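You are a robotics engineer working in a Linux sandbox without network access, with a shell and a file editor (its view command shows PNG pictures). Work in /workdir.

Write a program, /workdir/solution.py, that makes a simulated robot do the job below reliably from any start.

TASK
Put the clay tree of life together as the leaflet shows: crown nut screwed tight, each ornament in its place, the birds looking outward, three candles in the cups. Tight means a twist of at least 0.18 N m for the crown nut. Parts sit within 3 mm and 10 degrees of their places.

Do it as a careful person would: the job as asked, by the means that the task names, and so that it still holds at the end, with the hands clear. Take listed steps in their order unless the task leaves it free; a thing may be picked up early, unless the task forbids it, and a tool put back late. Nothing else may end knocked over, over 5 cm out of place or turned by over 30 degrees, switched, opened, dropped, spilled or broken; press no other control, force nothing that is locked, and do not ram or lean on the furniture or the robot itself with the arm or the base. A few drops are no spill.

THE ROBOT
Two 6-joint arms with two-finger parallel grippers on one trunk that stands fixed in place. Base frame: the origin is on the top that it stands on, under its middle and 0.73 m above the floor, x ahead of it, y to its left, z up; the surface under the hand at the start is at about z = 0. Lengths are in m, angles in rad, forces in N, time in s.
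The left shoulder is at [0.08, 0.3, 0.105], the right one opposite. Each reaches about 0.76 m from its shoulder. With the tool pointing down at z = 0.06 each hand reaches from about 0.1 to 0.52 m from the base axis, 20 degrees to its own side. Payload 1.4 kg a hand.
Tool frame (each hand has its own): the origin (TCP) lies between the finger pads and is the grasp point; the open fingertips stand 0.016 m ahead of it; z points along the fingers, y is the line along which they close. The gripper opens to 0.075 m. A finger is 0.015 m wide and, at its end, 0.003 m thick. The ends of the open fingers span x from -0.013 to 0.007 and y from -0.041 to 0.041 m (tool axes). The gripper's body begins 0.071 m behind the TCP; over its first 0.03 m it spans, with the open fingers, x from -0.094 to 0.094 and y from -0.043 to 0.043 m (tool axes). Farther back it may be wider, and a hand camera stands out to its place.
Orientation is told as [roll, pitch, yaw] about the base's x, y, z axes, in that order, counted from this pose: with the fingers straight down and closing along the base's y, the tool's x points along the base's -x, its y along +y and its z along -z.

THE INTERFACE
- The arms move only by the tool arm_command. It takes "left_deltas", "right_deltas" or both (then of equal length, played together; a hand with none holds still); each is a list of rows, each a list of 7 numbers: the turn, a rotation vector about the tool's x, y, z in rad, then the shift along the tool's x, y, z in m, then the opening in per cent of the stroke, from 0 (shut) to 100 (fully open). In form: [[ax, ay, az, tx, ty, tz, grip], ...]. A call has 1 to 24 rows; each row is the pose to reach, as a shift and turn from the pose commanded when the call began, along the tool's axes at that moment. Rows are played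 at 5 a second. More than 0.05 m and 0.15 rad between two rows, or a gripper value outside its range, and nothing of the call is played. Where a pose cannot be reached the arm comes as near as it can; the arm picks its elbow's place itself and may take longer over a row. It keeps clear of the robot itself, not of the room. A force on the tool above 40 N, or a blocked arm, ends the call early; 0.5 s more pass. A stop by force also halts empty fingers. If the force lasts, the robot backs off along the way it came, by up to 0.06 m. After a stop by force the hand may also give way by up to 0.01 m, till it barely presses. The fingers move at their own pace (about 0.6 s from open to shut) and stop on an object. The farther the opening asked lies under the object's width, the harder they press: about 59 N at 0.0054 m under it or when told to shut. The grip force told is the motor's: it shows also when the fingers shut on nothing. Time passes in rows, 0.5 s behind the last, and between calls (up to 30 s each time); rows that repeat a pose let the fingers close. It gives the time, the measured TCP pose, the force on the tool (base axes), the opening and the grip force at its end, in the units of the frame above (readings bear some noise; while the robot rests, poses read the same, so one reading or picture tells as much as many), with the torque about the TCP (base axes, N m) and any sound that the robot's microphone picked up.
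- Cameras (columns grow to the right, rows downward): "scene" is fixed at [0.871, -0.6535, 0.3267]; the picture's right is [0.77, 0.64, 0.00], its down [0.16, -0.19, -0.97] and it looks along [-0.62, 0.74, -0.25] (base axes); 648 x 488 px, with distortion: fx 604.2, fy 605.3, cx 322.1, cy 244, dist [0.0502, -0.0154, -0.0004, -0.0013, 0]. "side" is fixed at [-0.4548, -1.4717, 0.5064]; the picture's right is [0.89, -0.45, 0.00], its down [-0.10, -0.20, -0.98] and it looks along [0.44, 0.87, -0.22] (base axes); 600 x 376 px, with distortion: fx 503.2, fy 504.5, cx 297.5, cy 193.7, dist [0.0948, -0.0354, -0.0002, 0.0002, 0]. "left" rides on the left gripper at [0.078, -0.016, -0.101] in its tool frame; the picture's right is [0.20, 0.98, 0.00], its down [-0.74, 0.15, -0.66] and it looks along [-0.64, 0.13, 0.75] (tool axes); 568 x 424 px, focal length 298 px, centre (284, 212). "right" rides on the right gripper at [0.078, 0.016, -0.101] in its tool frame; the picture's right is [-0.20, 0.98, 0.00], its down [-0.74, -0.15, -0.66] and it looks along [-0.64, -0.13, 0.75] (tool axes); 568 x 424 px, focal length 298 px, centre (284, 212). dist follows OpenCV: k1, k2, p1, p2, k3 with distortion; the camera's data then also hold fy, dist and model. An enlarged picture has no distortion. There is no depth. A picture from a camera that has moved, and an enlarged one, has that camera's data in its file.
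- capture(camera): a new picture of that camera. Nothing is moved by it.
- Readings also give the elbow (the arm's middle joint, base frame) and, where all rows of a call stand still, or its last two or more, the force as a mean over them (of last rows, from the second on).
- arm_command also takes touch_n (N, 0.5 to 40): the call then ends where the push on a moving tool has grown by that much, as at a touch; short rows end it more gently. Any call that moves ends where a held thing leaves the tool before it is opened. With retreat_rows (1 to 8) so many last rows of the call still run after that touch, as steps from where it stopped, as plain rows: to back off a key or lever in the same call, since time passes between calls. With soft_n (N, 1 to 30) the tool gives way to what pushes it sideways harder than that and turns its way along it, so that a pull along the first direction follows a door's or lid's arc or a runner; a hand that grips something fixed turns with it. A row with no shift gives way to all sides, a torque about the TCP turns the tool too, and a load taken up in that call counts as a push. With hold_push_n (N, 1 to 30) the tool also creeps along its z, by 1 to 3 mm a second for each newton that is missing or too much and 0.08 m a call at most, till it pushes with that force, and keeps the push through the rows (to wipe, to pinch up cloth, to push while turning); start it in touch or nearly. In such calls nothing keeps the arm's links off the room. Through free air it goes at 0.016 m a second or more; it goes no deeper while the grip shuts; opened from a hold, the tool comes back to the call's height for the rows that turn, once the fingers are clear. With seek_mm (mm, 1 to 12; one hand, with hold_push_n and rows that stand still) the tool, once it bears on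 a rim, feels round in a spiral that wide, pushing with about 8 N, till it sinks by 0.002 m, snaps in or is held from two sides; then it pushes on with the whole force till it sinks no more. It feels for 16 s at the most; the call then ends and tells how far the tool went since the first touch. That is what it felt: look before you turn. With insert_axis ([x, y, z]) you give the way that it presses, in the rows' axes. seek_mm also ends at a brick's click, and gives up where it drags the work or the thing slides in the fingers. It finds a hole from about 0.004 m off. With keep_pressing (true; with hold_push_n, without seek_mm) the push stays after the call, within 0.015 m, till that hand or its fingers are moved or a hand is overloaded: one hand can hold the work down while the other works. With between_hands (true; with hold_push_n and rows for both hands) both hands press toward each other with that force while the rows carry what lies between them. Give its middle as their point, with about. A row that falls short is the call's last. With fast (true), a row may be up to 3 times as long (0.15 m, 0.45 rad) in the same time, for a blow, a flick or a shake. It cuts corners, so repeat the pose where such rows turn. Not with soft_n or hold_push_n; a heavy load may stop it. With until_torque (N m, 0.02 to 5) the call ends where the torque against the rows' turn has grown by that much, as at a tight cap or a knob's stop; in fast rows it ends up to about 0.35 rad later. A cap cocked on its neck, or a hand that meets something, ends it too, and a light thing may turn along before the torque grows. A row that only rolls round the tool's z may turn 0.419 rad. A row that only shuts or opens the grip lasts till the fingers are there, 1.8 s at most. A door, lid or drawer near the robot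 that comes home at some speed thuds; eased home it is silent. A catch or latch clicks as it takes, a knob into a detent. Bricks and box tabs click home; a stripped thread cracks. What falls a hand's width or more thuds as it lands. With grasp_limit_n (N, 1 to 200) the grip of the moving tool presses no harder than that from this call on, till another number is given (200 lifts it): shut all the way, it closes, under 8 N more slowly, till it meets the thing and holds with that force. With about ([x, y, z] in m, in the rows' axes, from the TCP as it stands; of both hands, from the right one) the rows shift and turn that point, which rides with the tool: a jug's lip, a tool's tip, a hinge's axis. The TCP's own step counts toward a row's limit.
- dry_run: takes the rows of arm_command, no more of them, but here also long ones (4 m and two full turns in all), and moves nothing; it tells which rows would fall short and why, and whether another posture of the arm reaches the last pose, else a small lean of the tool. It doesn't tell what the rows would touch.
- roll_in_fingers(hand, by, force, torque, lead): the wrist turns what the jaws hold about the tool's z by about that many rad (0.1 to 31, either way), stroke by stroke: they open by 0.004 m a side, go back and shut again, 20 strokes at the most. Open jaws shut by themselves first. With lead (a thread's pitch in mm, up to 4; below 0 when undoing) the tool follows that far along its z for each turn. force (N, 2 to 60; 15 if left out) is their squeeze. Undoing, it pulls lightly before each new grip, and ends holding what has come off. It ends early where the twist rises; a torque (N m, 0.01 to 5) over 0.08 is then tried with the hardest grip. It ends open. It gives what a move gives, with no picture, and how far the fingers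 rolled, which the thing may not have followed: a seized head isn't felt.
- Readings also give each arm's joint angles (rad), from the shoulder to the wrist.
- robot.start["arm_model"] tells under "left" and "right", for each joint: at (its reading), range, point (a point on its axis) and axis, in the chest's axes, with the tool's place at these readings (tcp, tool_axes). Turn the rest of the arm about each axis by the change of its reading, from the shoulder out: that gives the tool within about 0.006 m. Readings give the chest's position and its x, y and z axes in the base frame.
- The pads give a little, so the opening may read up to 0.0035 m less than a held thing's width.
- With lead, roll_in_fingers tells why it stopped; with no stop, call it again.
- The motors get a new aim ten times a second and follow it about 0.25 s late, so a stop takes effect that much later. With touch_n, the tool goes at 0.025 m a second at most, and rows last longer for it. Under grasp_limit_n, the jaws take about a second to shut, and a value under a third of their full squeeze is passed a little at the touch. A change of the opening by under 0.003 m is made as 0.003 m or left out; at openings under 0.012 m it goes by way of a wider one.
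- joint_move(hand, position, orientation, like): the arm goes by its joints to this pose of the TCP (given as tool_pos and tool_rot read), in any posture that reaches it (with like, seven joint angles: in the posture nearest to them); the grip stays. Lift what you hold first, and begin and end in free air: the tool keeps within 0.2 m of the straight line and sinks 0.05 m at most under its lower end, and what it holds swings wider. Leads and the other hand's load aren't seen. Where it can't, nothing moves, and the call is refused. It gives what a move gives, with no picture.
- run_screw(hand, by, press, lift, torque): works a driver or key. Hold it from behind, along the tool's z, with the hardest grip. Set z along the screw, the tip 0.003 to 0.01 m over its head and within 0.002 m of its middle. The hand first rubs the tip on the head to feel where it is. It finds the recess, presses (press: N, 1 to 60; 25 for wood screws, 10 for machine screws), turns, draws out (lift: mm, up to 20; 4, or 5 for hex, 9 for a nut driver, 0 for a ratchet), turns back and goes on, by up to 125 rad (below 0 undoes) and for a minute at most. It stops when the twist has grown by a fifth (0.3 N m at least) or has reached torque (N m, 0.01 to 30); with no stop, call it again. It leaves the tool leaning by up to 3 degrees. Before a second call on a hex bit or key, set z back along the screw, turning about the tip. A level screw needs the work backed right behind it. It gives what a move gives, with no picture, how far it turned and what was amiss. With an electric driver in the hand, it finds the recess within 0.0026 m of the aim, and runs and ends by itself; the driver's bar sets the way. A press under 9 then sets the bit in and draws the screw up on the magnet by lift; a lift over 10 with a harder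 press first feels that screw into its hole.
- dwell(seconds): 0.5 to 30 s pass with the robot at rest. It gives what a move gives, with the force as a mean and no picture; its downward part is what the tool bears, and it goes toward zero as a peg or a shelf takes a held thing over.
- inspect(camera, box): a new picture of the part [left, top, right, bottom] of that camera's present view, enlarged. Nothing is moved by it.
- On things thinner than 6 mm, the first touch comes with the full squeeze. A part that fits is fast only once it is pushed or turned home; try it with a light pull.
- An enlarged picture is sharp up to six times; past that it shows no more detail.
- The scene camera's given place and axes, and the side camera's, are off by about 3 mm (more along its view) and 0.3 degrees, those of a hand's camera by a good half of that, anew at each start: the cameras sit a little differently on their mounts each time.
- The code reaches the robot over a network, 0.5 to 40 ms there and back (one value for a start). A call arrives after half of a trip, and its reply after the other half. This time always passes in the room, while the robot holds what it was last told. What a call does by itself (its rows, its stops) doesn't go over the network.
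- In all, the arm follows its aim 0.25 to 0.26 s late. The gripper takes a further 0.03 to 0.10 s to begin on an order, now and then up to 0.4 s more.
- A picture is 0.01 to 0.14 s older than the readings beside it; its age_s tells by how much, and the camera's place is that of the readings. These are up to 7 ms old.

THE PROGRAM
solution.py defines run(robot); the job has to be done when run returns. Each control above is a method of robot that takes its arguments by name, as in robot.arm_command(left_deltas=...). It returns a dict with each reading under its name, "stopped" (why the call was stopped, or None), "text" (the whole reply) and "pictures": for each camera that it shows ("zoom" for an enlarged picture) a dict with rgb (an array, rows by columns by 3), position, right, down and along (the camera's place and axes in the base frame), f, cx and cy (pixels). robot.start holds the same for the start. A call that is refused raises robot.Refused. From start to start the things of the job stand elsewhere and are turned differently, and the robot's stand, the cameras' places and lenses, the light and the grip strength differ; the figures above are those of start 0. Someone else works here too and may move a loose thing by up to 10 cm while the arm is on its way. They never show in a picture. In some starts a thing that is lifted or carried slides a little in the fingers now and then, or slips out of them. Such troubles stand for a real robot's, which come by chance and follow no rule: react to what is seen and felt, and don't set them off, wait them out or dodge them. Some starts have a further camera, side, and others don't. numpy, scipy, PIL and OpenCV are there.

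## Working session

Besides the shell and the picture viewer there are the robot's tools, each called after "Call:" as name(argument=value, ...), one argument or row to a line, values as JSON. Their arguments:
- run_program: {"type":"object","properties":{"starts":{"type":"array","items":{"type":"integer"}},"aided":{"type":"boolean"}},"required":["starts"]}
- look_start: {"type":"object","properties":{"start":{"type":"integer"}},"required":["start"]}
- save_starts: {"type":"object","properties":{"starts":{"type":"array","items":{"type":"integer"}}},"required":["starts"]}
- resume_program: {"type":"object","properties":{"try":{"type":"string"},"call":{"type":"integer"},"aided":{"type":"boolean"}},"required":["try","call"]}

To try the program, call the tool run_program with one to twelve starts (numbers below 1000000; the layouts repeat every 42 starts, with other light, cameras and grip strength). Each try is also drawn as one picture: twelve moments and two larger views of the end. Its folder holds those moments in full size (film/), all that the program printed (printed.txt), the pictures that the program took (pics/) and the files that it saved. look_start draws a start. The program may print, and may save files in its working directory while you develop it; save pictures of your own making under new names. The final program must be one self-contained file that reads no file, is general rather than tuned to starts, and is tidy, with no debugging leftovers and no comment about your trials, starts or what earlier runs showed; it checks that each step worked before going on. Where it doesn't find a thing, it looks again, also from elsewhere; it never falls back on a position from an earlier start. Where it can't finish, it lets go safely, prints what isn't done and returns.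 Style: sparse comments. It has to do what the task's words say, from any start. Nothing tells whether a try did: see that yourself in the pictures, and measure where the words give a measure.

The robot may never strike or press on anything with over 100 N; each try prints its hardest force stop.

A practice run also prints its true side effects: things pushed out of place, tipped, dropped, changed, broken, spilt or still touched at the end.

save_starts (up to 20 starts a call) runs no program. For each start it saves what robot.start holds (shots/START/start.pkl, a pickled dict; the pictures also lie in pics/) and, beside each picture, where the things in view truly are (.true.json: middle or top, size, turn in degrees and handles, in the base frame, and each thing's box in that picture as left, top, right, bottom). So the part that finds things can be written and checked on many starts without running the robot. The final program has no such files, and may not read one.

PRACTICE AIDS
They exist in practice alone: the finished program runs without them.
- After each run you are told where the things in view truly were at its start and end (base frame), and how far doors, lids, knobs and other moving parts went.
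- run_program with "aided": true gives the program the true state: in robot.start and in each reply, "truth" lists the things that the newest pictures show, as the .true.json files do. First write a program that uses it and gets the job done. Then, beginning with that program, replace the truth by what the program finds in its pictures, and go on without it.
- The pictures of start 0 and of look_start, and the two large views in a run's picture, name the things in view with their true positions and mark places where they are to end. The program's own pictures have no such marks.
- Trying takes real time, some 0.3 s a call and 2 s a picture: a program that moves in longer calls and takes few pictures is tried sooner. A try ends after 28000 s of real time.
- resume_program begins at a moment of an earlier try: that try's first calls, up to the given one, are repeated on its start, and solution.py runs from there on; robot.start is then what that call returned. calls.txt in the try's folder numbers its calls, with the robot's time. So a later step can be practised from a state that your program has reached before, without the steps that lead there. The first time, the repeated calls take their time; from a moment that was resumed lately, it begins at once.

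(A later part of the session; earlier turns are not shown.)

```bash
cd /workdir; cat > tools/mont.py <<'E'
import sys,cv2,numpy as np
def mont(files,out,cols,w=None,labels=None):
    ims=[cv2.imread(f) if isinstance(f,str) else f for f in files]
    if w: ims=[cv2.resize(i,(w,int(i.shape[0]*w/i.shape[1])),interpolation=cv2.INTER_AREA if i.shape[1]>w else cv2.INTER_CUBIC) for i in ims]
    H=max(i.shape[0] for i in ims);W=max(i.shape[1] for i in ims)
    rows=(len(ims)+cols-1)//cols
    M=np.zeros((rows*H,cols*W,3),np.uint8)
    for k,i in enumerate(ims):
        i=i.copy()
        if labels: cv2.putText(i,str(labels[k]),(4,16),0,0.55,(0,255,255),2)
        M[k//cols*H:k//cols*H+i.shape[0],k%cols*W:k%cols*W+i.shape[1]]=i
    cv2.imwrite(out,M)
if __name__=='__main__':
    out=sys.argv[1];cols=int(sys.argv[2]);w=int(sys.argv[3]) or None
    fs=sys.argv[4:]
    mont(fs,out,cols,w,[f.split('/')[-1][:-4] if 'shots' not in f else f.split('/')[1] for f in fs])
E
python3 tools/mont.py tmp/m1.png 3 640 shots/{1,2,3,4,5,6}/pics/000_scene.png
python3 tools/mont.py tmp/m2.png 3 640 shots/{7,8,9,10,11,12}/pics/000_scene.png
python3 -c "
import pickle
for s in range(42):
    d=pickle.load(open(f'shots/{s}/start.pkl','rb'))['pictures']
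    print(s,[(c,p['rgb'].shape[:2],p['f']) for c,p in d.items()], d['scene']['along'], d['side']['position'])
"
```

```text
0 [('scene', (488, 648), 604.2), ('right', (424, 568), 297.6), ('left', (424, 568), 297.6), ('side', (376, 600), 503.2)] [-0.6196  0.7439 -0.2503] [-0.4548 -1.4717  0.5064]
1 [('scene', (488, 648), 533.8), ('right', (424, 568), 297.6), ('left', (424, 568), 297.6), ('side', (376, 600), 503.2)] [ 0.3283  0.0674 -0.9422] [-0.1575 -1.2045  0.5268]
2 [('scene', (488, 648), 444.5), ('right', (424, 568), 297.6), ('left', (424, 568), 297.6), ('side', (376, 600), 496.2)] [ 0.089  -0.0218 -0.9958] [ 0.9248 -0.3411  0.5364]
3 [('scene', (488, 648), 645.1), ('right', (424, 568), 297.6), ('left', (424, 568), 297.6), ('side', (376, 600), 503.2)] [ 0.2605  0.1971 -0.9452] [0.2421 0.9877 0.3535]
4 [('scene', (488, 648), 645.1), ('right', (424, 568), 297.6), ('left', (424, 568), 297.6), ('side', (376, 600), 457.9)] [ 0.221   0.0182 -0.9751] [-0.2834  0.7111  0.4249]
5 [('scene', (488, 648), 636.4), ('right', (424, 568), 297.6), ('left', (424, 568), 297.6), ('side', (376, 600), 503.2)] [-0.1339 -0.0979 -0.9861] [-0.4935 -0.9778  0.5841]
6 [('scene', (488, 648), 445.2), ('right', (424, 568), 297.6), ('left', (424, 568), 297.6), ('side', (376, 600), 503.2)] [ 0.2208  0.1473 -0.9641] [-0.0695 -1.0873  0.6901]
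7 [('scene', (488, 648), 645.1), ('right', (424, 568), 297.6), ('left', (424, 568), 297.6), ('side', (376, 600), 503.2)] [ 0.4527 -0.6033 -0.6566] [ 0.473  -1.3004  0.5728]
8 [('scene', (488, 648), 519.4), ('right', (424, 568), 297.6), ('left', (424, 568), 297.6), ('side', (376, 600), 503.2)] [ 0.1786  0.0845 -0.9803] [0.6535 0.8922 0.3871]
9 [('scene', (488, 648), 420.6), ('right', (424, 568), 297.6), ('left', (424, 568), 297.6), ('side', (376, 600), 503.2)] [ 0.0186 -0.1075 -0.994 ] [-0.1039  0.9444  0.3841]
10 [('scene', (488, 648), 534.9), ('right', (424, 568), 297.6), ('left', (424, 568), 297.6), ('side', (376, 600), 503.2)] [-0.1327 -0.2355 -0.9628] [-0.0796  1.2004  0.552 ]
11 [('scene', (488, 648), 483.5), ('right', (424, 568), 297.6), ('left', (424, 568), 297.6), ('side', (376, 600), 503.2)] [ 0.0415 -0.0792 -0.996 ] [-0.2995 -1.1308  0.4903]
12 [('scene', (488, 648), 645.1), ('right', (424, 568), 297.6), ('left', (424, 568), 297.6), ('side', (376, 600), 480.2)] [ 0.2994 -0.1449 -0.9431] [-0.3293 -0.6874  0.365 ]
13 [('scene', (488, 648), 645.1), ('right', (424, 568), 297.6), ('left', (424, 568), 297.6), ('side', (376, 600), 443.5)] [-0.4814  0.6934 -0.5362] [-0.3118 -0.852   0.5385]
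14 [('scene', (488, 648), 429.5), ('right', (424, 568), 297.6), ('left', (424, 568), 297.6), ('side', (376, 600), 503.2)] [ 0.14    0.1684 -0.9757] [-0.1418  1.2255  0.5559]
15 [('scene', (488, 648), 645.1), ('right', (424, 568), 297.6), ('left', (424, 568), 297.6), ('side', (376, 600), 503.2)] [ 0.098  -0.0474 -0.9941] [-0.1919  1.3614  0.4978]
16 [('scene', (488, 648), 645.1), ('right', (424, 568), 297.6), ('left', (424, 568), 297.6), ('side', (376, 600), 435.7)] [ 0.4127 -0.3529 -0.8397] [0.0366 0.9761 0.3945]
17 [('scene', (488, 648), 439.1), ('right', (424, 568), 297.6), ('left', (424, 568), 297.6), ('side', (376, 600), 503.2)] [ 0.1126  0.0731 -0.9909] [-0.2887 -1.1609  0.6239]
18 [('scene', (488, 648), 437.6), ('right', (424, 568), 297.6), ('left', (424, 568), 297.6), ('side', (376, 600), 503.2)] [ 0.137   0.1627 -0.9771] [-0.417  -0.6282  0.5096]
19 [('scene', (488, 648), 604.9), ('right', (424, 568), 297.6), ('left', (424, 568), 297.6), ('side', (376, 600), 503.2)] [ 0.2017  0.0028 -0.9794] [ 0.0553 -0.9038  0.5032]
20 [('scene', (488, 648), 645.1), ('right', (424, 568), 297.6), ('left', (424, 568), 297.6), ('side', (376, 600), 503.2)] [ 0.2193  0.2319 -0.9477] [-0.605   1.4715  0.8317]
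21 [('scene', (488, 648), 601.9), ('right', (424, 568), 297.6), ('left', (424, 568), 297.6), ('side', (376, 600), 487.6)] [-0.654   0.1362 -0.7442] [ 0.1393 -1.1632  0.3349]
22 [('scene', (488, 648), 533.9), ('right', (424, 568), 297.6), ('left', (424, 568), 297.6), ('side', (376, 600), 503.2)] [ 0.1532  0.0455 -0.9871] [-0.2516 -1.2493  0.4337]
23 [('scene', (488, 648), 645.1), ('right', (424, 568), 297.6), ('left', (424, 568), 297.6), ('side', (376, 600), 503.2)] [-0.0619 -0.2616 -0.9632] [-0.2258 -1.6989  0.8018]
24 [('scene', (488, 648), 645.1), ('right', (424, 568), 297.6), ('left', (424, 568), 297.6), ('side', (376, 600), 503.2)] [-0.6168 -0.2133 -0.7577] [-0.2901 -0.6544  0.3966]
25 [('scene', (488, 648), 548.0), ('right', (424, 568), 297.6), ('left', (424, 568), 297.6), ('side', (376, 600), 503.2)] [ 0.1124 -0.1716 -0.9787] [-0.8831  1.1318  0.8293]
26 [('scene', (488, 648), 424.3), ('right', (424, 568), 297.6), ('left', (424, 568), 297.6), ('side', (376, 600), 503.2)] [ 0.1688 -0.0593 -0.9839] [-0.0162 -0.8053  0.4188]
27 [('scene', (488, 648), 403.4), ('right', (424, 568), 297.6), ('left', (424, 568), 297.6), ('side', (376, 600), 503.2)] [ 0.0429 -0.1448 -0.9885] [-0.278  -0.7986  0.5082]
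28 [('scene', (488, 648), 539.5), ('right', (424, 568), 297.6), ('left', (424, 568), 297.6), ('side', (376, 600), 503.2)] [ 0.2286 -0.1106 -0.9672] [-0.043   1.0092  0.3787]
29 [('scene', (488, 648), 395.9), ('right', (424, 568), 297.6), ('left', (424, 568), 297.6), ('side', (376, 600), 503.2)] [-0.0666  0.2012 -0.9773] [-0.8633  1.1805  0.652 ]
30 [('scene', (488, 648), 645.1), ('right', (424, 568), 297.6), ('left', (424, 568), 297.6), ('side', (376, 600), 416.9)] [-0.1719  0.9561 -0.2375] [ 0.0625 -0.1086  1.1605]
31 [('scene', (488, 648), 450.4), ('right', (424, 568), 297.6), ('left', (424, 568), 297.6), ('side', (376, 600), 503.2)] [ 0.1423  0.043  -0.9889] [ 0.6107 -1.7466  0.4536]
32 [('scene', (488, 648), 523.5), ('right', (424, 568), 297.6), ('left', (424, 568), 297.6), ('side', (376, 600), 503.2)] [ 0.3413 -0.1078 -0.9338] [-0.2073 -1.2577  0.4554]
33 [('scene', (488, 648), 510.4), ('right', (424, 568), 297.6), ('left', (424, 568), 297.6), ('side', (376, 600), 473.8)] [ 0.2092 -0.1198 -0.9705] [-0.1663 -0.7863  0.5147]
34 [('scene', (488, 648), 528.8), ('right', (424, 568), 297.6), ('left', (424, 568), 297.6), ('side', (376, 600), 503.2)] [ 0.2425 -0.0495 -0.9689] [-0.4913  0.9872  0.7162]
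35 [('scene', (488, 648), 600.6), ('right', (424, 568), 297.6), ('left', (424, 568), 297.6), ('side', (376, 600), 472.2)] [ 0.2982  0.1268 -0.9461] [ 0.84   -0.6258  0.5512]
36 [('scene', (488, 648), 422.7), ('right', (424, 568), 297.6), ('left', (424, 568), 297.6), ('side', (376, 600), 445.5)] [ 0.1723  0.0996 -0.98  ] [0.8374 0.7923 0.51  ]
37 [('scene', (488, 648), 645.1), ('right', (424, 568), 297.6), ('left', (424, 568), 297.6), ('side', (376, 600), 503.2)] [ 0.1065 -0.1683 -0.98  ] [-0.6703 -1.4644  0.8654]
38 [('scene', (488, 648), 546.9), ('right', (424, 568), 297.6), ('left', (424, 568), 297.6), ('side', (376, 600), 503.2)] [-0.3409 -0.0025 -0.9401] [-0.512  -1.5369  0.5782]
39 [('scene', (488, 648), 595.3), ('right', (424, 568), 297.6), ('left', (424, 568), 297.6), ('side', (376, 600), 423.2)] [ 0.2584  0.0521 -0.9646] [0.8077 0.8452 0.4257]
40 [('scene', (488, 648), 592.9), ('right', (424, 568), 297.6), ('left', (424, 568), 297.6), ('side', (376, 600), 503.2)] [ 0.3291  0.0627 -0.9422] [ 0.1801 -0.983   0.3959]
41 [('scene', (488, 648), 478.3), ('right', (424, 568), 297.6), ('left', (424, 568), 297.6), ('side', (376, 600), 495.0)] [ 0.2858  0.0736 -0.9555] [-0.3954  0.7091  0.5286]
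```

View /workdir/tmp/m1.png

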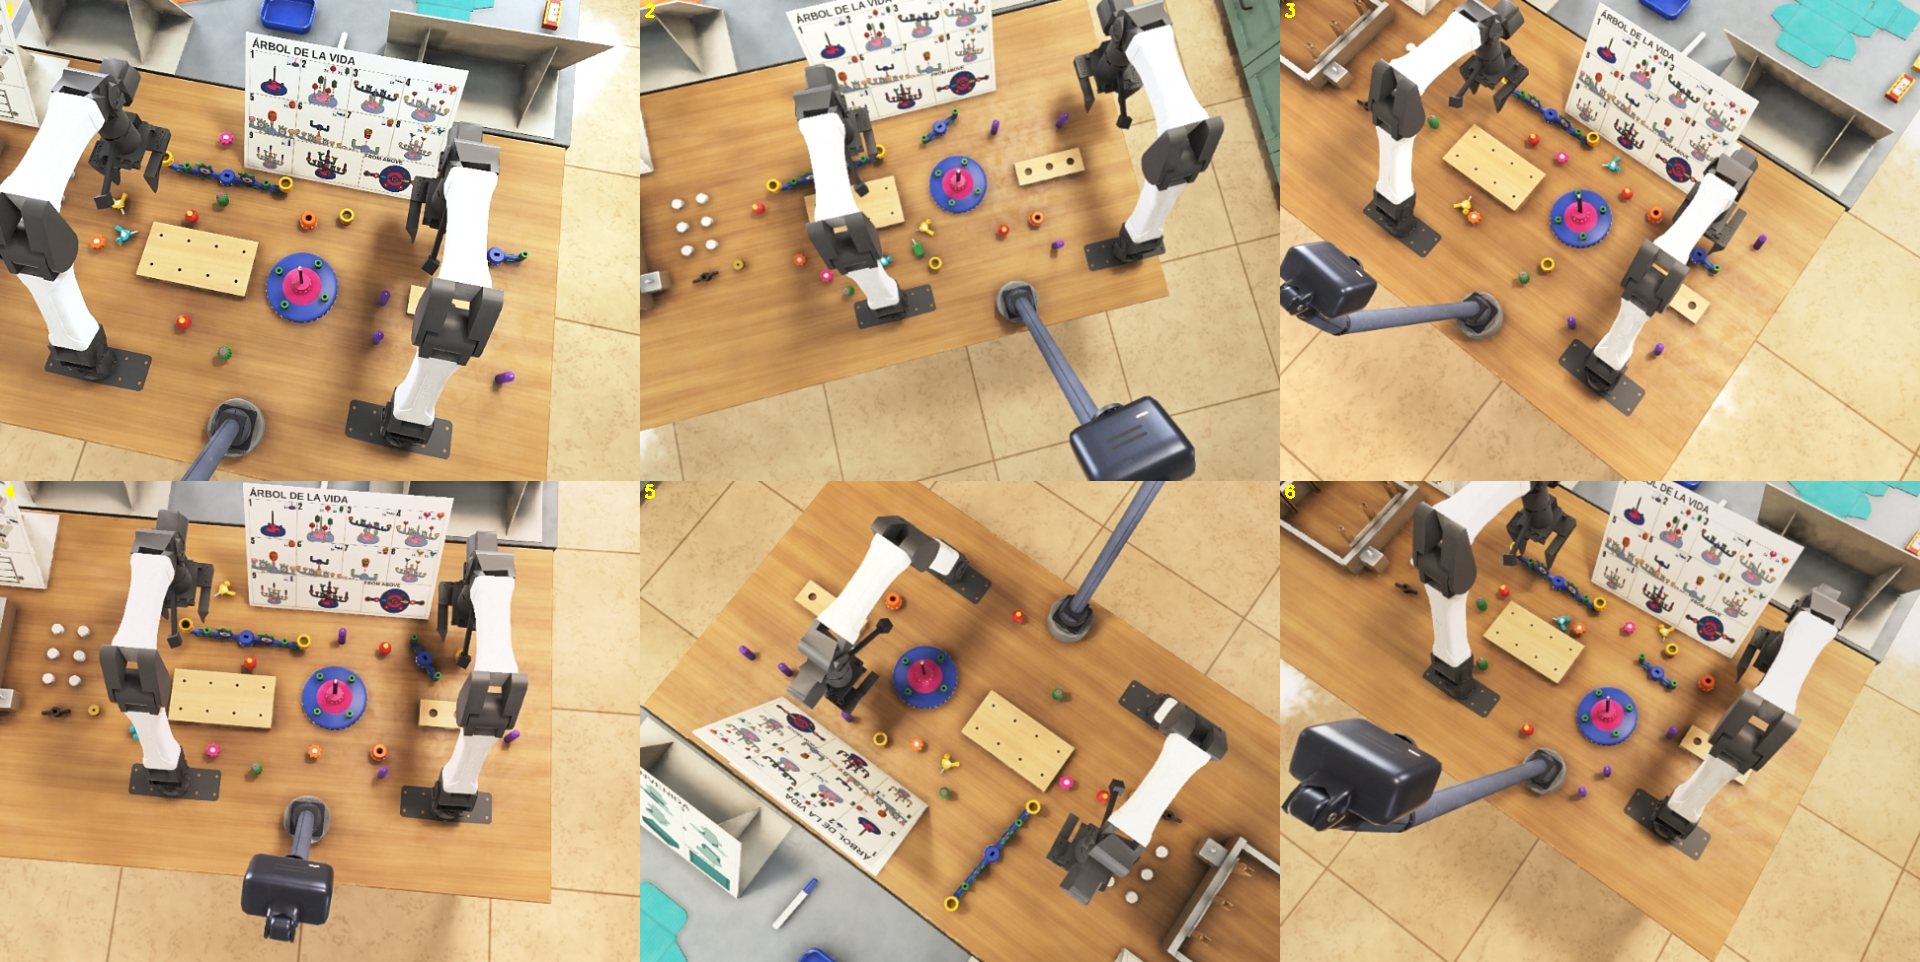

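```bash
cd /workdir; cat > solution.py <<'E'
import cv2, numpy as np
def run(robot):
    import inspect
    print([m for m in dir(robot) if not m.startswith('_')])
    def z(name,box,cam='scene'):
        r=robot.inspect(camera=cam,box=box)
        p=r['pictures']['zoom']
        print(name,r['time_s'] if 'time_s' in r else None,{k:(v if k!='rgb' else v.shape) for k,v in p.items()})
        print(r['text'])
    z('a',[240,25,480,205])
    z('b',[245,55,355,137])
    z('c',[355,65,470,150])
    z('d',[245,100,355,182])
    z('e',[350,120,460,202])
    z('f',[250,240,360,325])
    z('g',[160,150,300,230])
    z('h',[80,190,160,260])
    z('i',[290,190,370,250])
E
```

```text
(no output)
```

Call:
run_program(
  starts=[1],
  aided=true,
)

```text
start 1: the program ran to its end; ended at 0 s after 9 calls; force stops 0; side effects: none; picture: runs/004_start1/film.png
truly, at the start (base frame, m): tree foot middle [0.292, -0.06, 0.075], turned 22.0 degrees; long bough middle [0.501, 0.155, 0.031], turned -91.0 degrees; trunk bead middle [0.436, -0.043, 0.018], turned 126.0 degrees; short bough middle [0.439, -0.444, 0.021], turned 97.0 degrees; clay cactus middle [0.441, 0.147, 0.026], turned -102.0 degrees; clay pomegranate middle [0.169, 0.153, 0.02], turned -175.0 degrees; clay flower middle [0.294, 0.377, 0.016], turned -61.0 degrees; clay bird middle [0.332, 0.334, 0.007], turned -153.0 degrees; clay bird middle [0.392, 0.366, 0.007], turned 132.0 degrees; clay flower middle [0.589, 0.18, 0.016], turned -22.0 degrees; clay cactus middle [0.126, 0.057, 0.026], turned 109.0 degrees; clay pomegranate middle [0.39, 0.203, 0.02], turned 58.0 degrees; purple candle middle [0.297, -0.229, 0.034], turned -42.0 degrees; purple candle middle [0.191, -0.478,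 0.034], turned -140.0 degrees; purple candle middle [0.216, -0.229, 0.034], turned -172.0 degrees; crown nut middle [0.46, -0.122, 0.017], turned -137.0 degrees
truly, at the end (base frame, m): tree foot middle [0.292, -0.06, 0.075], turned 22.0 degrees; long bough middle [0.501, 0.155, 0.031], turned -91.0 degrees; trunk bead middle [0.436, -0.043, 0.018], turned 126.0 degrees; short bough middle [0.439, -0.444, 0.021], turned 97.0 degrees; clay cactus middle [0.441, 0.147, 0.026], turned -102.0 degrees; clay pomegranate middle [0.169, 0.153, 0.02], turned -175.0 degrees; clay flower middle [0.294, 0.377, 0.016], turned -61.0 degrees; clay bird middle [0.332, 0.334, 0.007], turned -153.0 degrees; clay bird middle [0.392, 0.366, 0.007], turned 132.0 degrees; clay flower middle [0.589, 0.18, 0.016], turned -22.0 degrees; clay cactus middle [0.126, 0.057, 0.026], turned 109.0 degrees; clay pomegranate middle [0.39, 0.203, 0.02], turned 58.0 degrees; purple candle middle [0.297, -0.229, 0.034], turned -42.0 degrees; purple candle middle [0.191, -0.478, 0.034], turned -140.0 degrees; purple candle middle [0.216, -0.229, 0.034], turned -172.0 degrees; crown nut middle [0.46, -0.122, 0.017], turned -137.0 degrees
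None {'position': array([ 0.0277, -0.1486,  1.0762]), 'right': array([ 0.201 , -0.9796,  0.    ]), 'down': array([-0.9229, -0.1894, -0.3352]), 'along': array([ 0.3283,  0.0674, -0.9422]), 'f': 3155.1, 'cx': 453.7, 'cy': 1112.2, 'age_s': 0.117, 'rgb': (488, 648, 3)}
5.91 times; it has an f, cx and cy of its own
c None {'position': array([ 0.0277, -0.1486,  1.0762]), 'right': array([ 0.201 , -0.9796,  0.    ]), 'down': array([-0.9229, -0.1894, -0.3352]), 'along': array([ 0.3283,  0.0674, -0.9422]), 'f': 3020.1, 'cx': -185.5, 'cy': 1010.6, 'age_s': 0.06, 'rgb': (488, 648, 3)}
5.66 times; it has an f, cx and cy of its own
d None {'position': array([ 0.0277, -0.1486,  1.0762]), 'right': array([ 0.201 , -0.9796,  0.    ]), 'down': array([-0.9229, -0.1894, -0.3352]), 'along': array([ 0.3283,  0.0674, -0.9422]), 'f': 3150.5, 'cx': 454.1, 'cy': 848.6, 'age_s': 0.08, 'rgb': (488, 648, 3)}
5.90 times; it has an f, cx and cy of its own
e None {'position': array([ 0.0277, -0.1486,  1.0762]), 'right': array([ 0.201 , -0.9796,  0.    ]), 'down': array([-0.9229, -0.1894, -0.3352]), 'along': array([ 0.3283,  0.0674, -0.9422]), 'f': 3155.1, 'cx': -164.8, 'cy': 731.7, 'age_s': 0.09, 'rgb': (488, 648, 3)}
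5.91 times; it has an f, cx and cy of its own
f None {'position': array([ 0.0277, -0.1486,  1.0762]), 'right': array([ 0.201 , -0.9796,  0.    ]), 'down': array([-0.9229, -0.1894, -0.3352]), 'along': array([ 0.3283,  0.0674, -0.9422]), 'f': 3068.9, 'cx': 421.8, 'cy': 23.0, 'age_s': 0.1, 'rgb': (488, 648, 3)}
5.75 times; it has an f, cx and cy of its own
g None {'position': array([ 0.0277, -0.1486,  1.0762]), 'right': array([ 0.201 , -0.9796,  0.    ]), 'down': array([-0.9229, -0.1894, -0.3352]), 'along': array([ 0.3283,  0.0674, -0.9422]), 'f': 2485.1, 'cx': 750.4, 'cy': 494.1, 'age_s': 0.12, 'rgb': (488, 648, 3)}
4.66 times; it has an f, cx and cy of its own
h None {'position': array([ 0.0277, -0.1486,  1.0762]), 'right': array([ 0.201 , -0.9796,  0.    ]), 'down': array([-0.9229, -0.1894, -0.3352]), 'along': array([ 0.3283,  0.0674, -0.9422]), 'f': 3746.5, 'cx': 1729.5, 'cy': 375.9, 'age_s': 0.063, 'rgb': (488, 648, 3)}
7.02 times; it has an f, cx and cy of its own
i None {'position': array([ 0.0277, -0.1486,  1.0762]), 'right': array([ 0.201 , -0.9796,  0.    ]), 'down': array([-0.9229, -0.1894, -0.3352]), 'along': array([ 0.3283,  0.0674, -0.9422]), 'f': 4328.4, 'cx': 259.7, 'cy': 437.8, 'age_s': 0.073, 'rgb': (488, 648, 3)}
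8.11 times; it has an f, cx and cy of its own
```

```bash
cd /workdir; ls -R runs/004_start1 | head -60; head -c 1500 runs/004_start1/printed.txt; cat runs/004_start1/calls.txt
```

```text
runs/004_start1:
calls.txt
film
film.png
pics
printed.txt
solution.py

runs/004_start1/film:
00_0s.png
01_0s.png
02_0s.png
03_0s.png
04_0s.png
05_0s.png
06_0s.png
07_0s.png
08_0s.png
09_0s.png
10_0s.png
11_0s.png

runs/004_start1/pics:
000_left.json
000_left.png
000_right.json
000_right.png
000_scene.json
000_scene.png
000_side.json
000_side.png
001_zoom.json
001_zoom.png
002_zoom.json
002_zoom.png
003_zoom.json
003_zoom.png
004_zoom.json
004_zoom.png
005_zoom.json
005_zoom.png
006_zoom.json
006_zoom.png
007_zoom.json
007_zoom.png
008_zoom.json
008_zoom.png
009_zoom.json
009_zoom.png
['Refused', 'start']
a None {'position': array([ 0.0277, -0.1486,  1.0762]), 'right': array([ 0.201 , -0.9796,  0.    ]), 'down': array([-0.9229, -0.1894, -0.3352]), 'along': array([ 0.3283,  0.0674, -0.9422]), 'f': 1445.6, 'cx': 221.8, 'cy': 589.8, 'age_s': 0.107, 'rgb': (488, 648, 3)}
2.71 times; it has an f, cx and cy of its own
b None {'position': array([ 0.0277, -0.1486,  1.0762]), 'right': array([ 0.201 , -0.9796,  0.    ]), 'down': array([-0.9229, -0.1894, -0.3352]), 'along': array([ 0.3283,  0.0674, -0.9422]), 'f': 3155.1, 'cx': 453.7, 'cy': 1112.2, 'age_s': 0.117, 'rgb': (488, 648, 3)}
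5.91 times; it has an f, cx and cy of its own
c None {'position': array([ 0.0277, -0.1486,  1.0762]), 'right': array([ 0.201 , -0.9796,  0.    ]), 'down': array([-0.9229, -0.1894, -0.3352]), 'along': array([ 0.3283,  0.0674, -0.9422]), 'f': 3020.1, 'cx': -185.5, 'cy': 1010.6, 'age_s': 0.06, 'rgb': (488, 648, 3)}
5.66 times; it has an f, cx and cy of its own
d None {'position': array([ 0.0277, -0.1486,  1.0762]), 'right': array([ 0.201 , -0.9796,  0.    ]), 'down': array([-0.9229, -0.1894, -0.3352]), 'along': array([ 0.3283,  0.0674, -0.9422]), 'f': 3150.5, 'cx': 454.1, 'cy': 848.6, 'age_s': 0.08, 'rgb': (488, 648, 3)}
5.90 times; it has an f, cx and cy of its own
e None {'position': array([ 0.0277, -0.1486,  1.0762]), 'right': array([ 0.201 , -0.9796,  0.    ]), 'down': array([-0.9229, -0.1894, -0.3352]), 'along': array([ 0.3283,  0.0674, -0.9422]), 'f': 3155.1, 'cx': -164.8, 'cy': 7311 0.1 s inspect
2 0.1 s inspect
3 0.1 s inspect
4 0.1 s inspect
5 0.1 s inspect
6 0.1 s inspect
7 0.1 s inspect
8 0.1 s inspect
9 0.1 s inspect
```

```bash
cd /workdir; python3 tools/mont.py tmp/m1.png 2 900 runs/004_start1/pics/00{2,3,4,5}_zoom.png;python3 tools/mont.py tmp/m2.png 2 0 runs/004_start1/pics/00{6,7,8,9}_zoom.png
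```

```text
(no output)
```

View /workdir/tmp/m1.png

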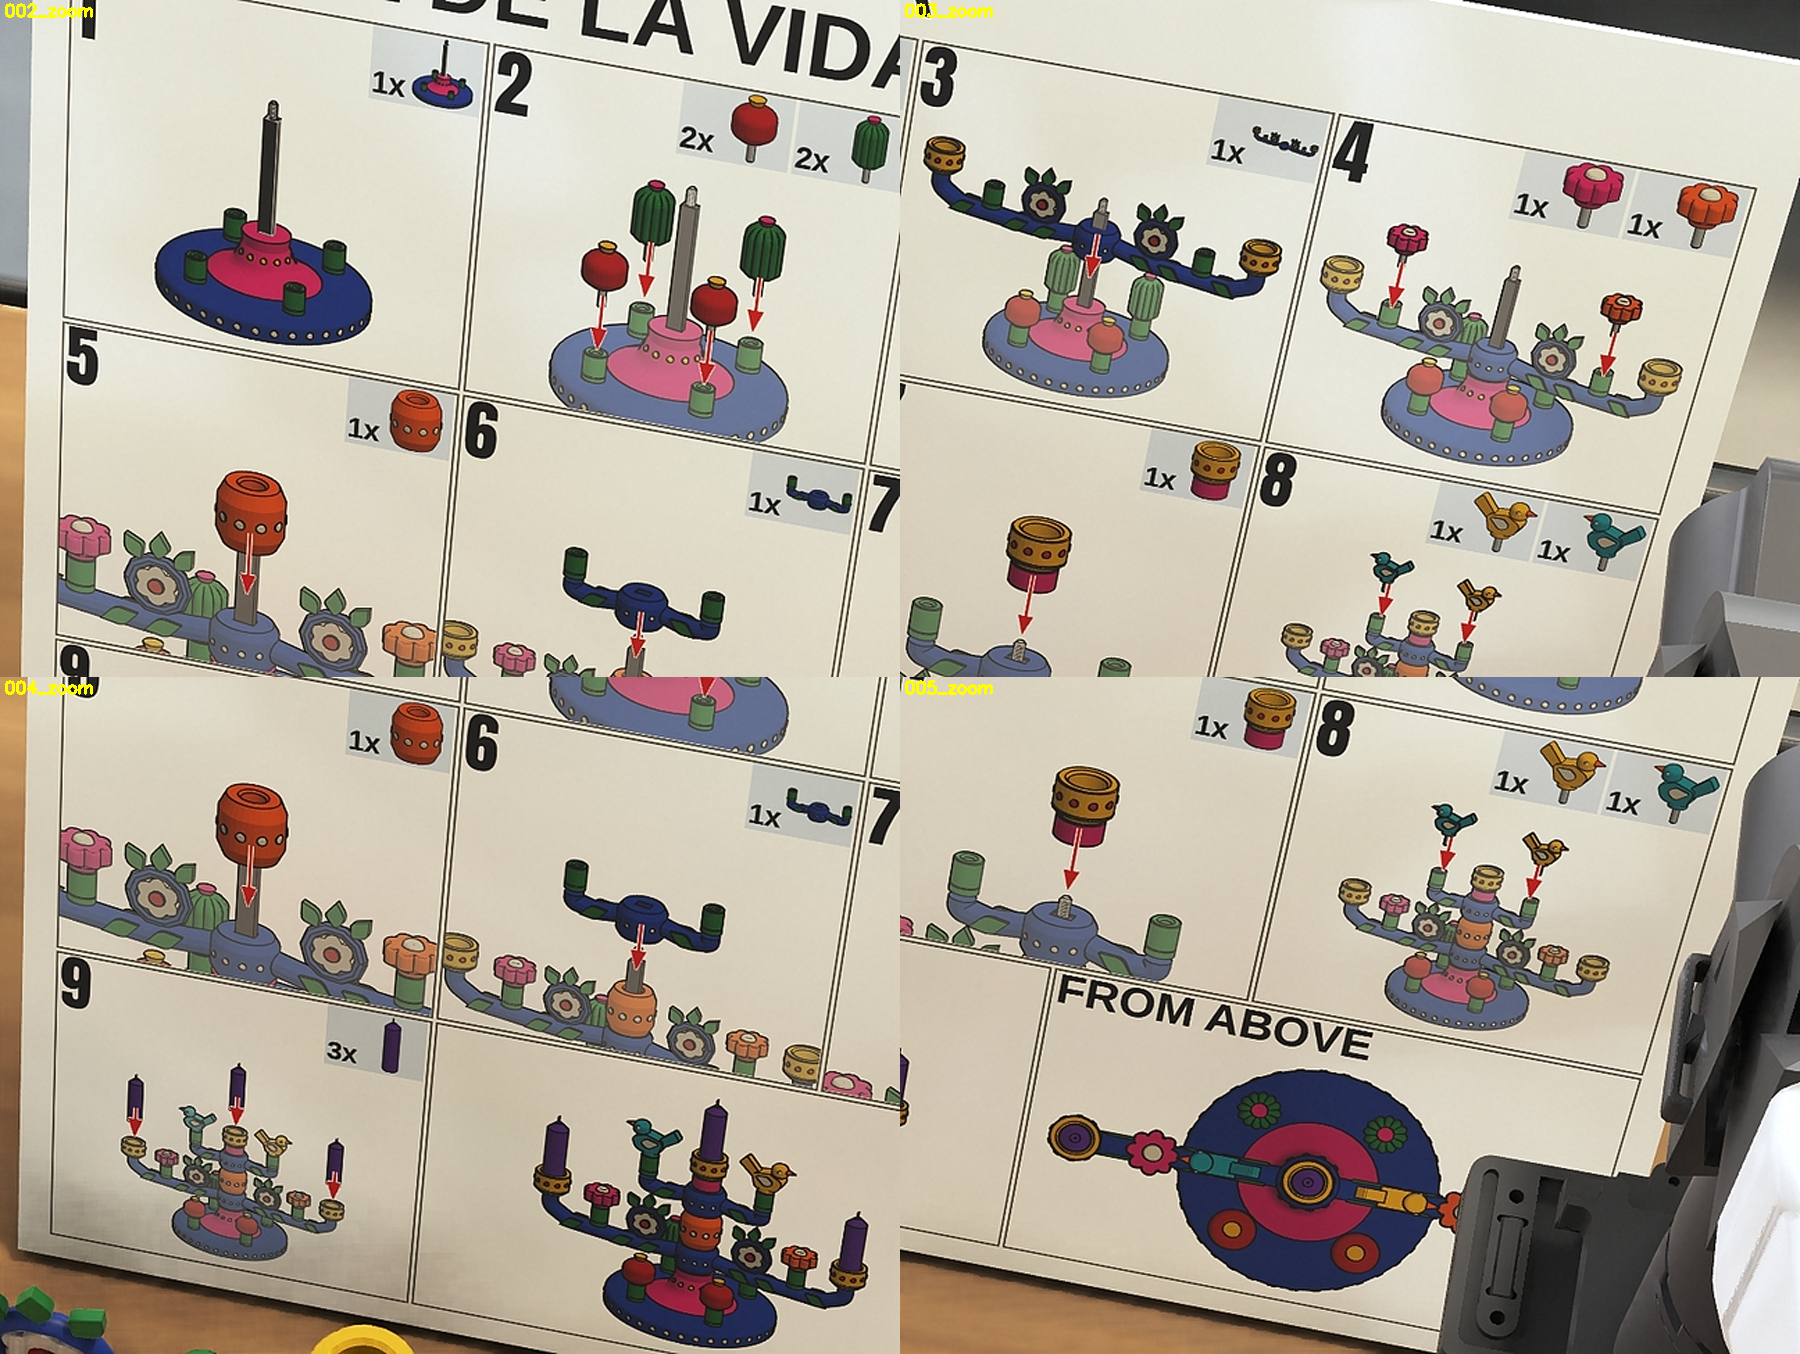

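View /workdir/tmp/m2.png

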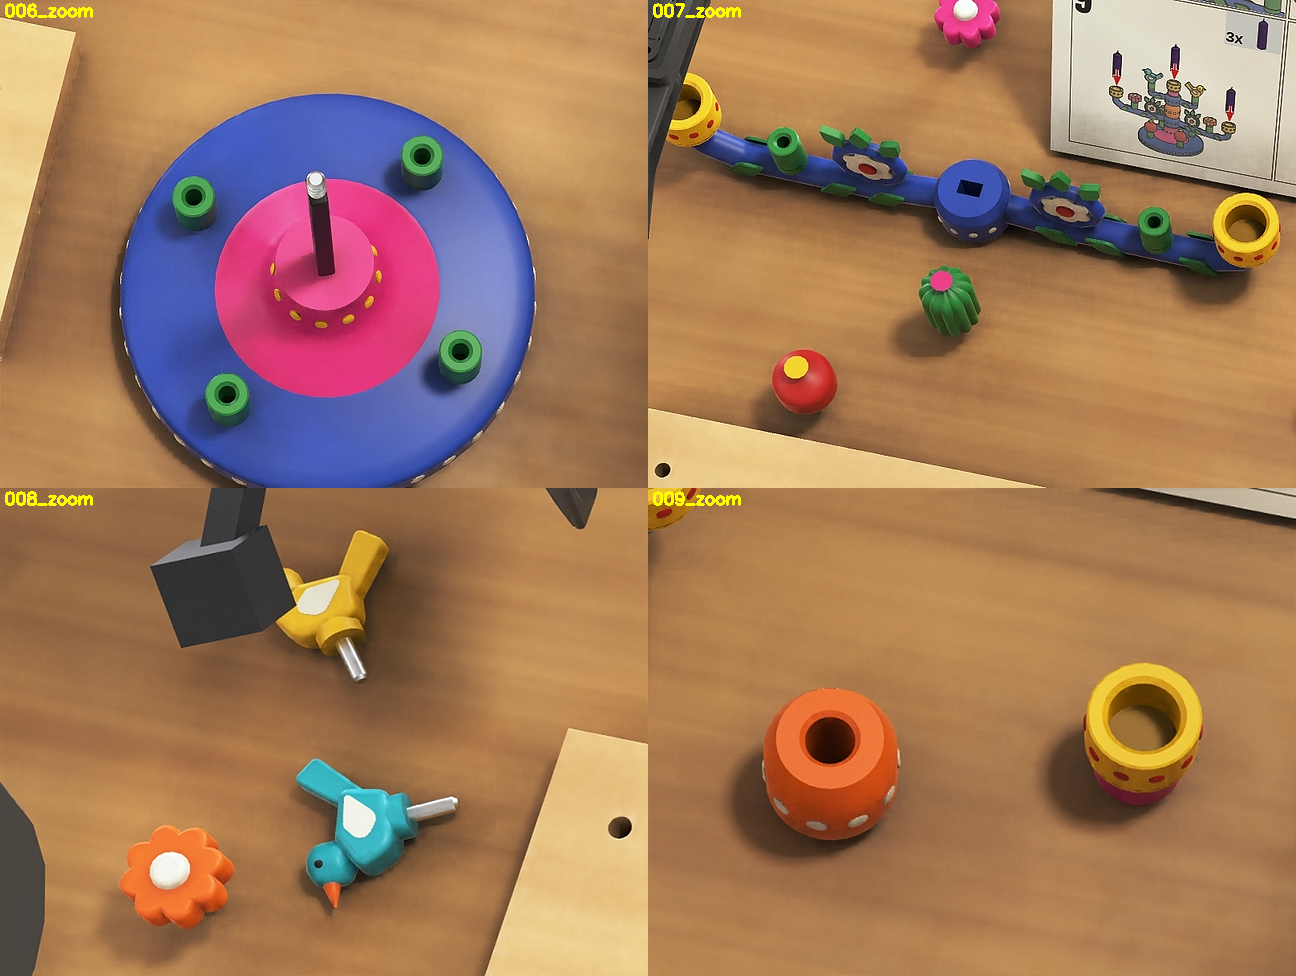

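View /workdir/runs/004_start1/film.png

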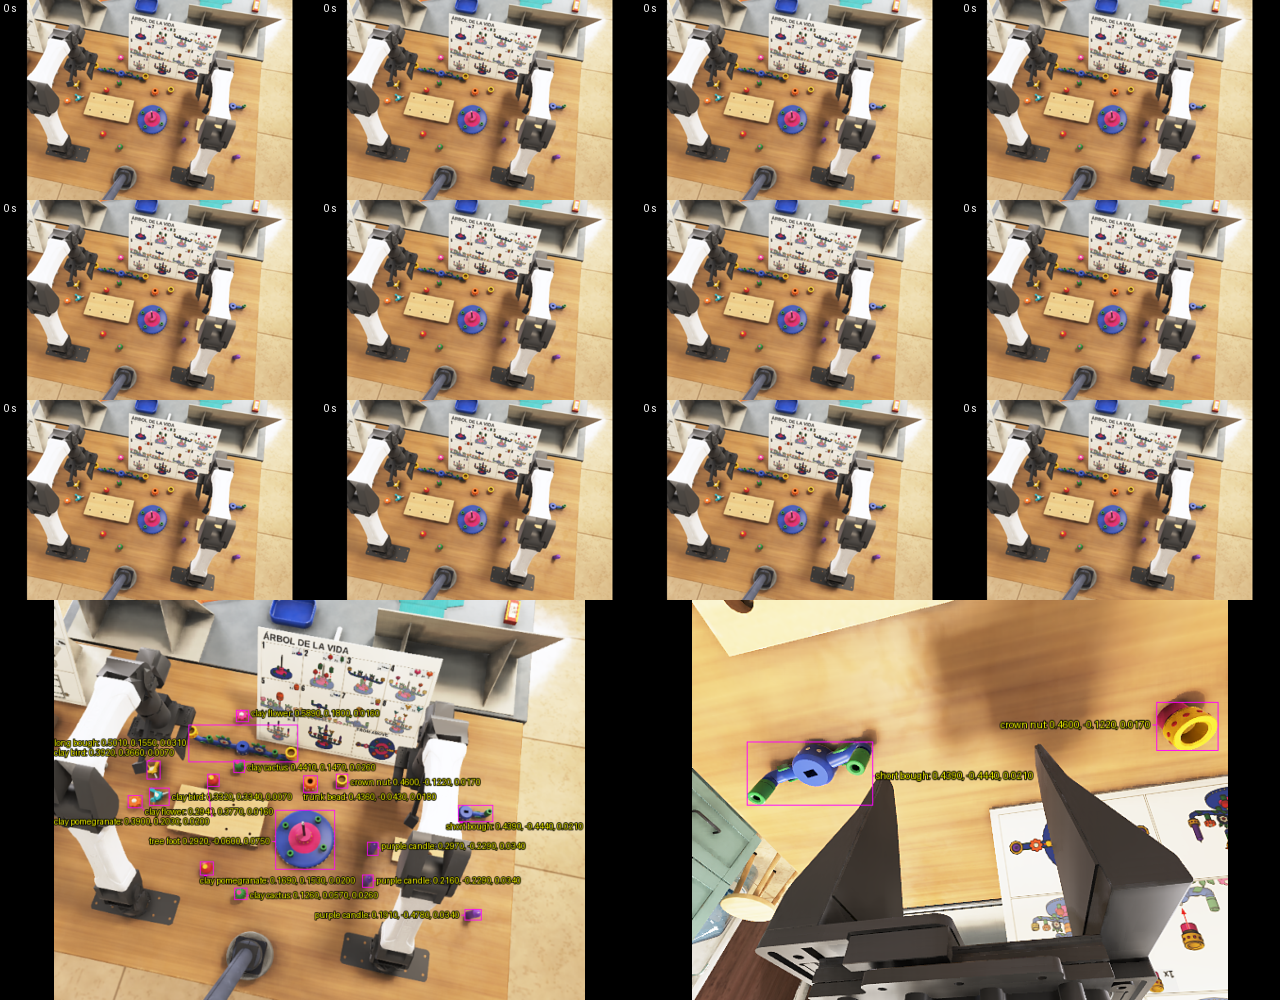

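```bash
cd /workdir; pip list 2>/dev/null | head -40; python3 --version; which gcc g++ cc; cat > tools/lay.py <<'E'
import json,glob,pickle,numpy as np
def truth(s):
    T={}
    for f in glob.glob(f'/workdir/shots/{s}/pics/*.true.json'):
        for t in json.load(open(f))['things']:
            T[(t['name'],tuple(t['centre']))]=t
    return [T[k] for k in sorted(T)]
if __name__=='__main__':
  for s in range(42):
    T=truth(s)
    f=[t for t in T if t['name']=='tree foot'][0]
    b=[t for t in T if t['name']=='long bough'][0]
    odd=[(t['name'],t['centre'],t['tilt']) for t in T if (t['name']=='clay bird')!=(t['tilt']!=0) or (t['name']=='clay bird' and t['tilt']!=90) or t['foot_top_z'][0]>0.002]
    print(s,'foot',f['centre'][:2],f['yaw'],'LB',b['centre'][:2],b['yaw'],odd, set(tuple(t['size']) for t in T if t['name'] in('tree foot','long bough')))
E
python3 tools/lay.py
```

```text
Python 3.13.15
0 foot [0.43, -0.011] 84.0 LB [0.477, 0.237] -94.0 [] {(0.3, 0.033, 0.064), (0.148, 0.148, 0.149)}
1 foot [0.292, -0.06] 22.0 LB [0.501, 0.155] -91.0 [] {(0.3, 0.033, 0.064), (0.148, 0.148, 0.149)}
2 foot [0.324, 0.071] -80.0 LB [0.431, 0.378] -85.0 [('clay cactus', [0.19, 0.21, 0.012], 92)] {(0.3, 0.033, 0.064), (0.148, 0.148, 0.149)}
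3 foot [0.329, -0.035] -88.0 LB [0.502, 0.195] -90.0 [] {(0.3, 0.033, 0.064), (0.148, 0.148, 0.149)}
4 foot [0.28, -0.037] -89.0 LB [0.403, 0.177] 87.0 [('clay bird', [0.172, 0.404, 0.015], 65)] {(0.3, 0.033, 0.064), (0.148, 0.148, 0.149)}
5 foot [0.308, -0.194] -139.0 LB [0.544, 0.165] -5.0 [] {(0.3, 0.033, 0.064), (0.148, 0.148, 0.149)}
6 foot [0.197, -0.045] -173.0 LB [0.429, 0.261] 87.0 [] {(0.3, 0.033, 0.064), (0.148, 0.148, 0.149)}
7 foot [0.331, -0.076] -80.0 LB [0.454, 0.239] -85.0 [('clay pomegranate', [0.146, 0.087, 0.012], 68)] {(0.3, 0.033, 0.064), (0.148, 0.148, 0.149)}
8 foot [0.206, 0.0] -70.0 LB [0.488, 0.217] 92.0 [] {(0.3, 0.033, 0.064), (0.148, 0.148, 0.149)}
9 foot [0.295, 0.053] 17.0 LB [0.418, 0.31] -89.0 [('clay bird', [0.389, 0.45, 0.015], 67), ('clay flower', [0.342, 0.255, 0.016], 96)] {(0.3, 0.033, 0.064), (0.148, 0.148, 0.149)}
10 foot [0.384, -0.007] 17.0 LB [0.554, 0.286] 179.0 [('clay bird', [0.226, 0.251, 0.014], 117)] {(0.3, 0.033, 0.064), (0.148, 0.148, 0.149)}
11 foot [0.31, -0.065] -2.0 LB [0.491, 0.147] -91.0 [] {(0.3, 0.033, 0.064), (0.148, 0.148, 0.149)}
12 foot [0.329, 0.024] -86.0 LB [0.471, 0.308] -85.0 [] {(0.3, 0.033, 0.064), (0.148, 0.148, 0.149)}
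13 foot [0.341, -0.344] -103.0 LB [0.463, 0.021] 87.0 [] {(0.3, 0.033, 0.064), (0.148, 0.148, 0.149)}
14 foot [0.304, 0.052] -92.0 LB [0.486, 0.198] 94.0 [('clay bird', [0.468, 0.102, 0.011], 84), ('clay flower', [0.414, 0.239, 0.016], 96)] {(0.3, 0.033, 0.064), (0.148, 0.148, 0.149)}
15 foot [0.325, 0.073] -167.0 LB [0.476, 0.395] -90.0 [] {(0.3, 0.033, 0.064), (0.148, 0.148, 0.149)}
16 foot [0.151, -0.065] 92.0 LB [0.419, 0.273] -90.0 [('clay bird', [0.335, 0.065, 0.015], 65)] {(0.3, 0.033, 0.064), (0.148, 0.148, 0.149)}
17 foot [0.337, -0.204] -82.0 LB [0.456, 0.207] -105.0 [] {(0.3, 0.033, 0.064), (0.148, 0.148, 0.149)}
18 foot [0.273, -0.025] -86.0 LB [0.408, 0.357] -82.0 [('clay bird', [0.477, 0.069, 0.013], 74), ('clay flower', [0.283, 0.343, 0.016], 96)] {(0.3, 0.033, 0.064), (0.148, 0.148, 0.149)}
19 foot [0.308, -0.092] -98.0 LB [0.474, 0.188] -87.0 [] {(0.3, 0.033, 0.064), (0.148, 0.148, 0.149)}
20 foot [0.205, 0.049] -121.0 LB [0.492, 0.361] 94.0 [] {(0.3, 0.033, 0.064), (0.148, 0.148, 0.149)}
21 foot [0.295, -0.389] 50.0 LB [0.557, -0.035] 156.0 [('clay cactus', [0.48, -0.12, 0.012], 92)] {(0.3, 0.033, 0.064), (0.148, 0.148, 0.149)}
22 foot [0.252, -0.098] 91.0 LB [0.477, 0.209] -89.0 [] {(0.3, 0.033, 0.064), (0.148, 0.148, 0.149)}
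23 foot [0.311, -0.156] -81.0 LB [0.46, -0.085] 100.0 [] {(0.3, 0.033, 0.064), (0.148, 0.148, 0.149)}
24 foot [0.186, -0.05] 19.0 LB [0.491, 0.308] -91.0 [('clay bird', [0.338, 0.359, 0.031], 0)] {(0.3, 0.033, 0.064), (0.148, 0.148, 0.149)}
25 foot [0.335, -0.175] -100.0 LB [0.422, 0.238] 91.0 [('clay cactus', [0.151, -0.045, 0.012], 92)] {(0.3, 0.033, 0.064), (0.148, 0.148, 0.149)}
26 foot [0.332, 0.04] 10.0 LB [0.454, 0.351] -96.0 [('clay bird', [0.378, 0.271, 0.015], 71)] {(0.3, 0.033, 0.064), (0.148, 0.148, 0.149)}
27 foot [0.43, -0.186] -89.0 LB [0.484, 0.167] 80.0 [] {(0.3, 0.033, 0.064), (0.148, 0.148, 0.149)}
28 foot [0.406, 0.073] -10.0 LB [0.46, 0.365] -91.0 [] {(0.3, 0.033, 0.064), (0.148, 0.148, 0.149)}
29 foot [0.285, 0.038] -102.0 LB [0.475, 0.275] -88.0 [('purple candle', [0.283, -0.408, 0.009], 90)] {(0.3, 0.033, 0.064), (0.148, 0.148, 0.149)}
30 foot [0.302, -0.083] -98.0 LB [0.477, 0.216] -93.0 [('clay flower', [0.259, 0.025, 0.01], 59)] {(0.3, 0.033, 0.064), (0.148, 0.148, 0.149)}
31 foot [0.332, -0.125] -25.0 LB [0.481, 0.168] -88.0 [('clay bird', [0.33, 0.028, 0.015], 67), ('clay pomegranate', [0.152, 0.281, 0.012], 68)] {(0.3, 0.033, 0.064), (0.148, 0.148, 0.149)}
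32 foot [0.276, -0.126] -87.0 LB [0.464, 0.226] 90.0 [('clay bird', [0.414, -0.008, 0.015], 65)] {(0.3, 0.033, 0.064), (0.148, 0.148, 0.149)}
33 foot [0.329, 0.032] 179.0 LB [0.475, 0.309] -98.0 [('clay cactus', [0.446, 0.205, 0.021], 128), ('clay flower', [0.421, 0.373, 0.016], 180), ('clay pomegranate', [0.138, 0.285, 0.012], 68)] {(0.3, 0.033, 0.064), (0.148, 0.148, 0.149)}
34 foot [0.174, -0.022] -45.0 LB [0.37, 0.306] 90.0 [] {(0.3, 0.033, 0.064), (0.148, 0.148, 0.149)}
35 foot [0.307, 0.025] -89.0 LB [0.475, 0.262] -95.0 [] {(0.3, 0.033, 0.064), (0.148, 0.148, 0.149)}
36 foot [0.418, 0.113] -163.0 LB [0.542, 0.452] 34.0 [] {(0.3, 0.033, 0.064), (0.148, 0.148, 0.149)}
37 foot [0.307, -0.191] -88.0 LB [0.481, 0.041] -87.0 [('clay pomegranate', [0.421, 0.049, 0.019], 146), ('purple candle', [0.153, -0.219, 0.009], 90)] {(0.3, 0.033, 0.064), (0.148, 0.148, 0.149)}
38 foot [0.301, -0.07] -118.0 LB [0.45, 0.116] 88.0 [('clay cactus', [0.206, 0.211, 0.012], 92)] {(0.3, 0.033, 0.064), (0.148, 0.148, 0.149)}
39 foot [0.249, 0.088] -78.0 LB [0.494, 0.296] -88.0 [] {(0.3, 0.033, 0.064), (0.148, 0.148, 0.149)}
40 foot [0.33, -0.08] -90.0 LB [0.465, 0.227] -98.0 [('clay bird', [0.118, 0.145, 0.015], 67)] {(0.3, 0.033, 0.064), (0.148, 0.148, 0.149)}
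41 foot [0.311, 0.019] 2.0 LB [0.47, 0.272] -90.0 [('clay flower', [0.348, 0.122, 0.016], 96)] {(0.3, 0.033, 0.064), (0.148, 0.148, 0.149)}which: no gcc in (/usr/local/sbin:/usr/local/bin:/usr/sbin:/usr/bin:/sbin:/bin)
which: no g++ in (/usr/local/sbin:/usr/local/bin:/usr/sbin:/usr/bin:/sbin:/bin)
which: no cc in (/usr/local/sbin:/usr/local/bin:/usr/sbin:/usr/bin:/sbin:/bin)
```

```bash
cd /workdir; python3 -c "
import pkgutil; print([m.name for m in pkgutil.iter_modules() if 'site-packages' in str(m.module_finder)])"; cat > solution.py <<'E'
import cv2, numpy as np, time, pickle
def proj(p,X):
    d=np.array(X)-p['position']; z=d@p['along']
    return np.array([p['cx']+p['f']*(d@p['right'])/z,p['cy']+p['f']*(d@p['down'])/z]),z
def run(robot):
    S=robot.start
    p=S['pictures']['scene']
    T=S['truth']
    if isinstance(T,dict): T=T.get('things',T)
    k=0
    for t in T:
        odd=(t['name']=='clay bird')!=(t['tilt']!=0) or (t['name']=='clay bird' and t['tilt']!=90)
        if odd:
            u,z=proj(p,t['centre'])
            try:
                r=robot.inspect(camera='scene',box=[int(u[0]-40),int(u[1]-30),int(u[0]+40),int(u[1]+30)])
                cv2.imwrite(f'odd_{k}.png',r['pictures']['zoom']['rgb'][:,:,::-1]);k+=1
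            except Exception as e: print(e)
    print(T[0])
E
```

```text
['OpenGL', 'PIL', 'absl', 'etils', 'fsspec', 'glfw', 'importlib_resources', 'mujoco', 'numpy', 'scipy', 'typing_extensions', 'zipp']
```

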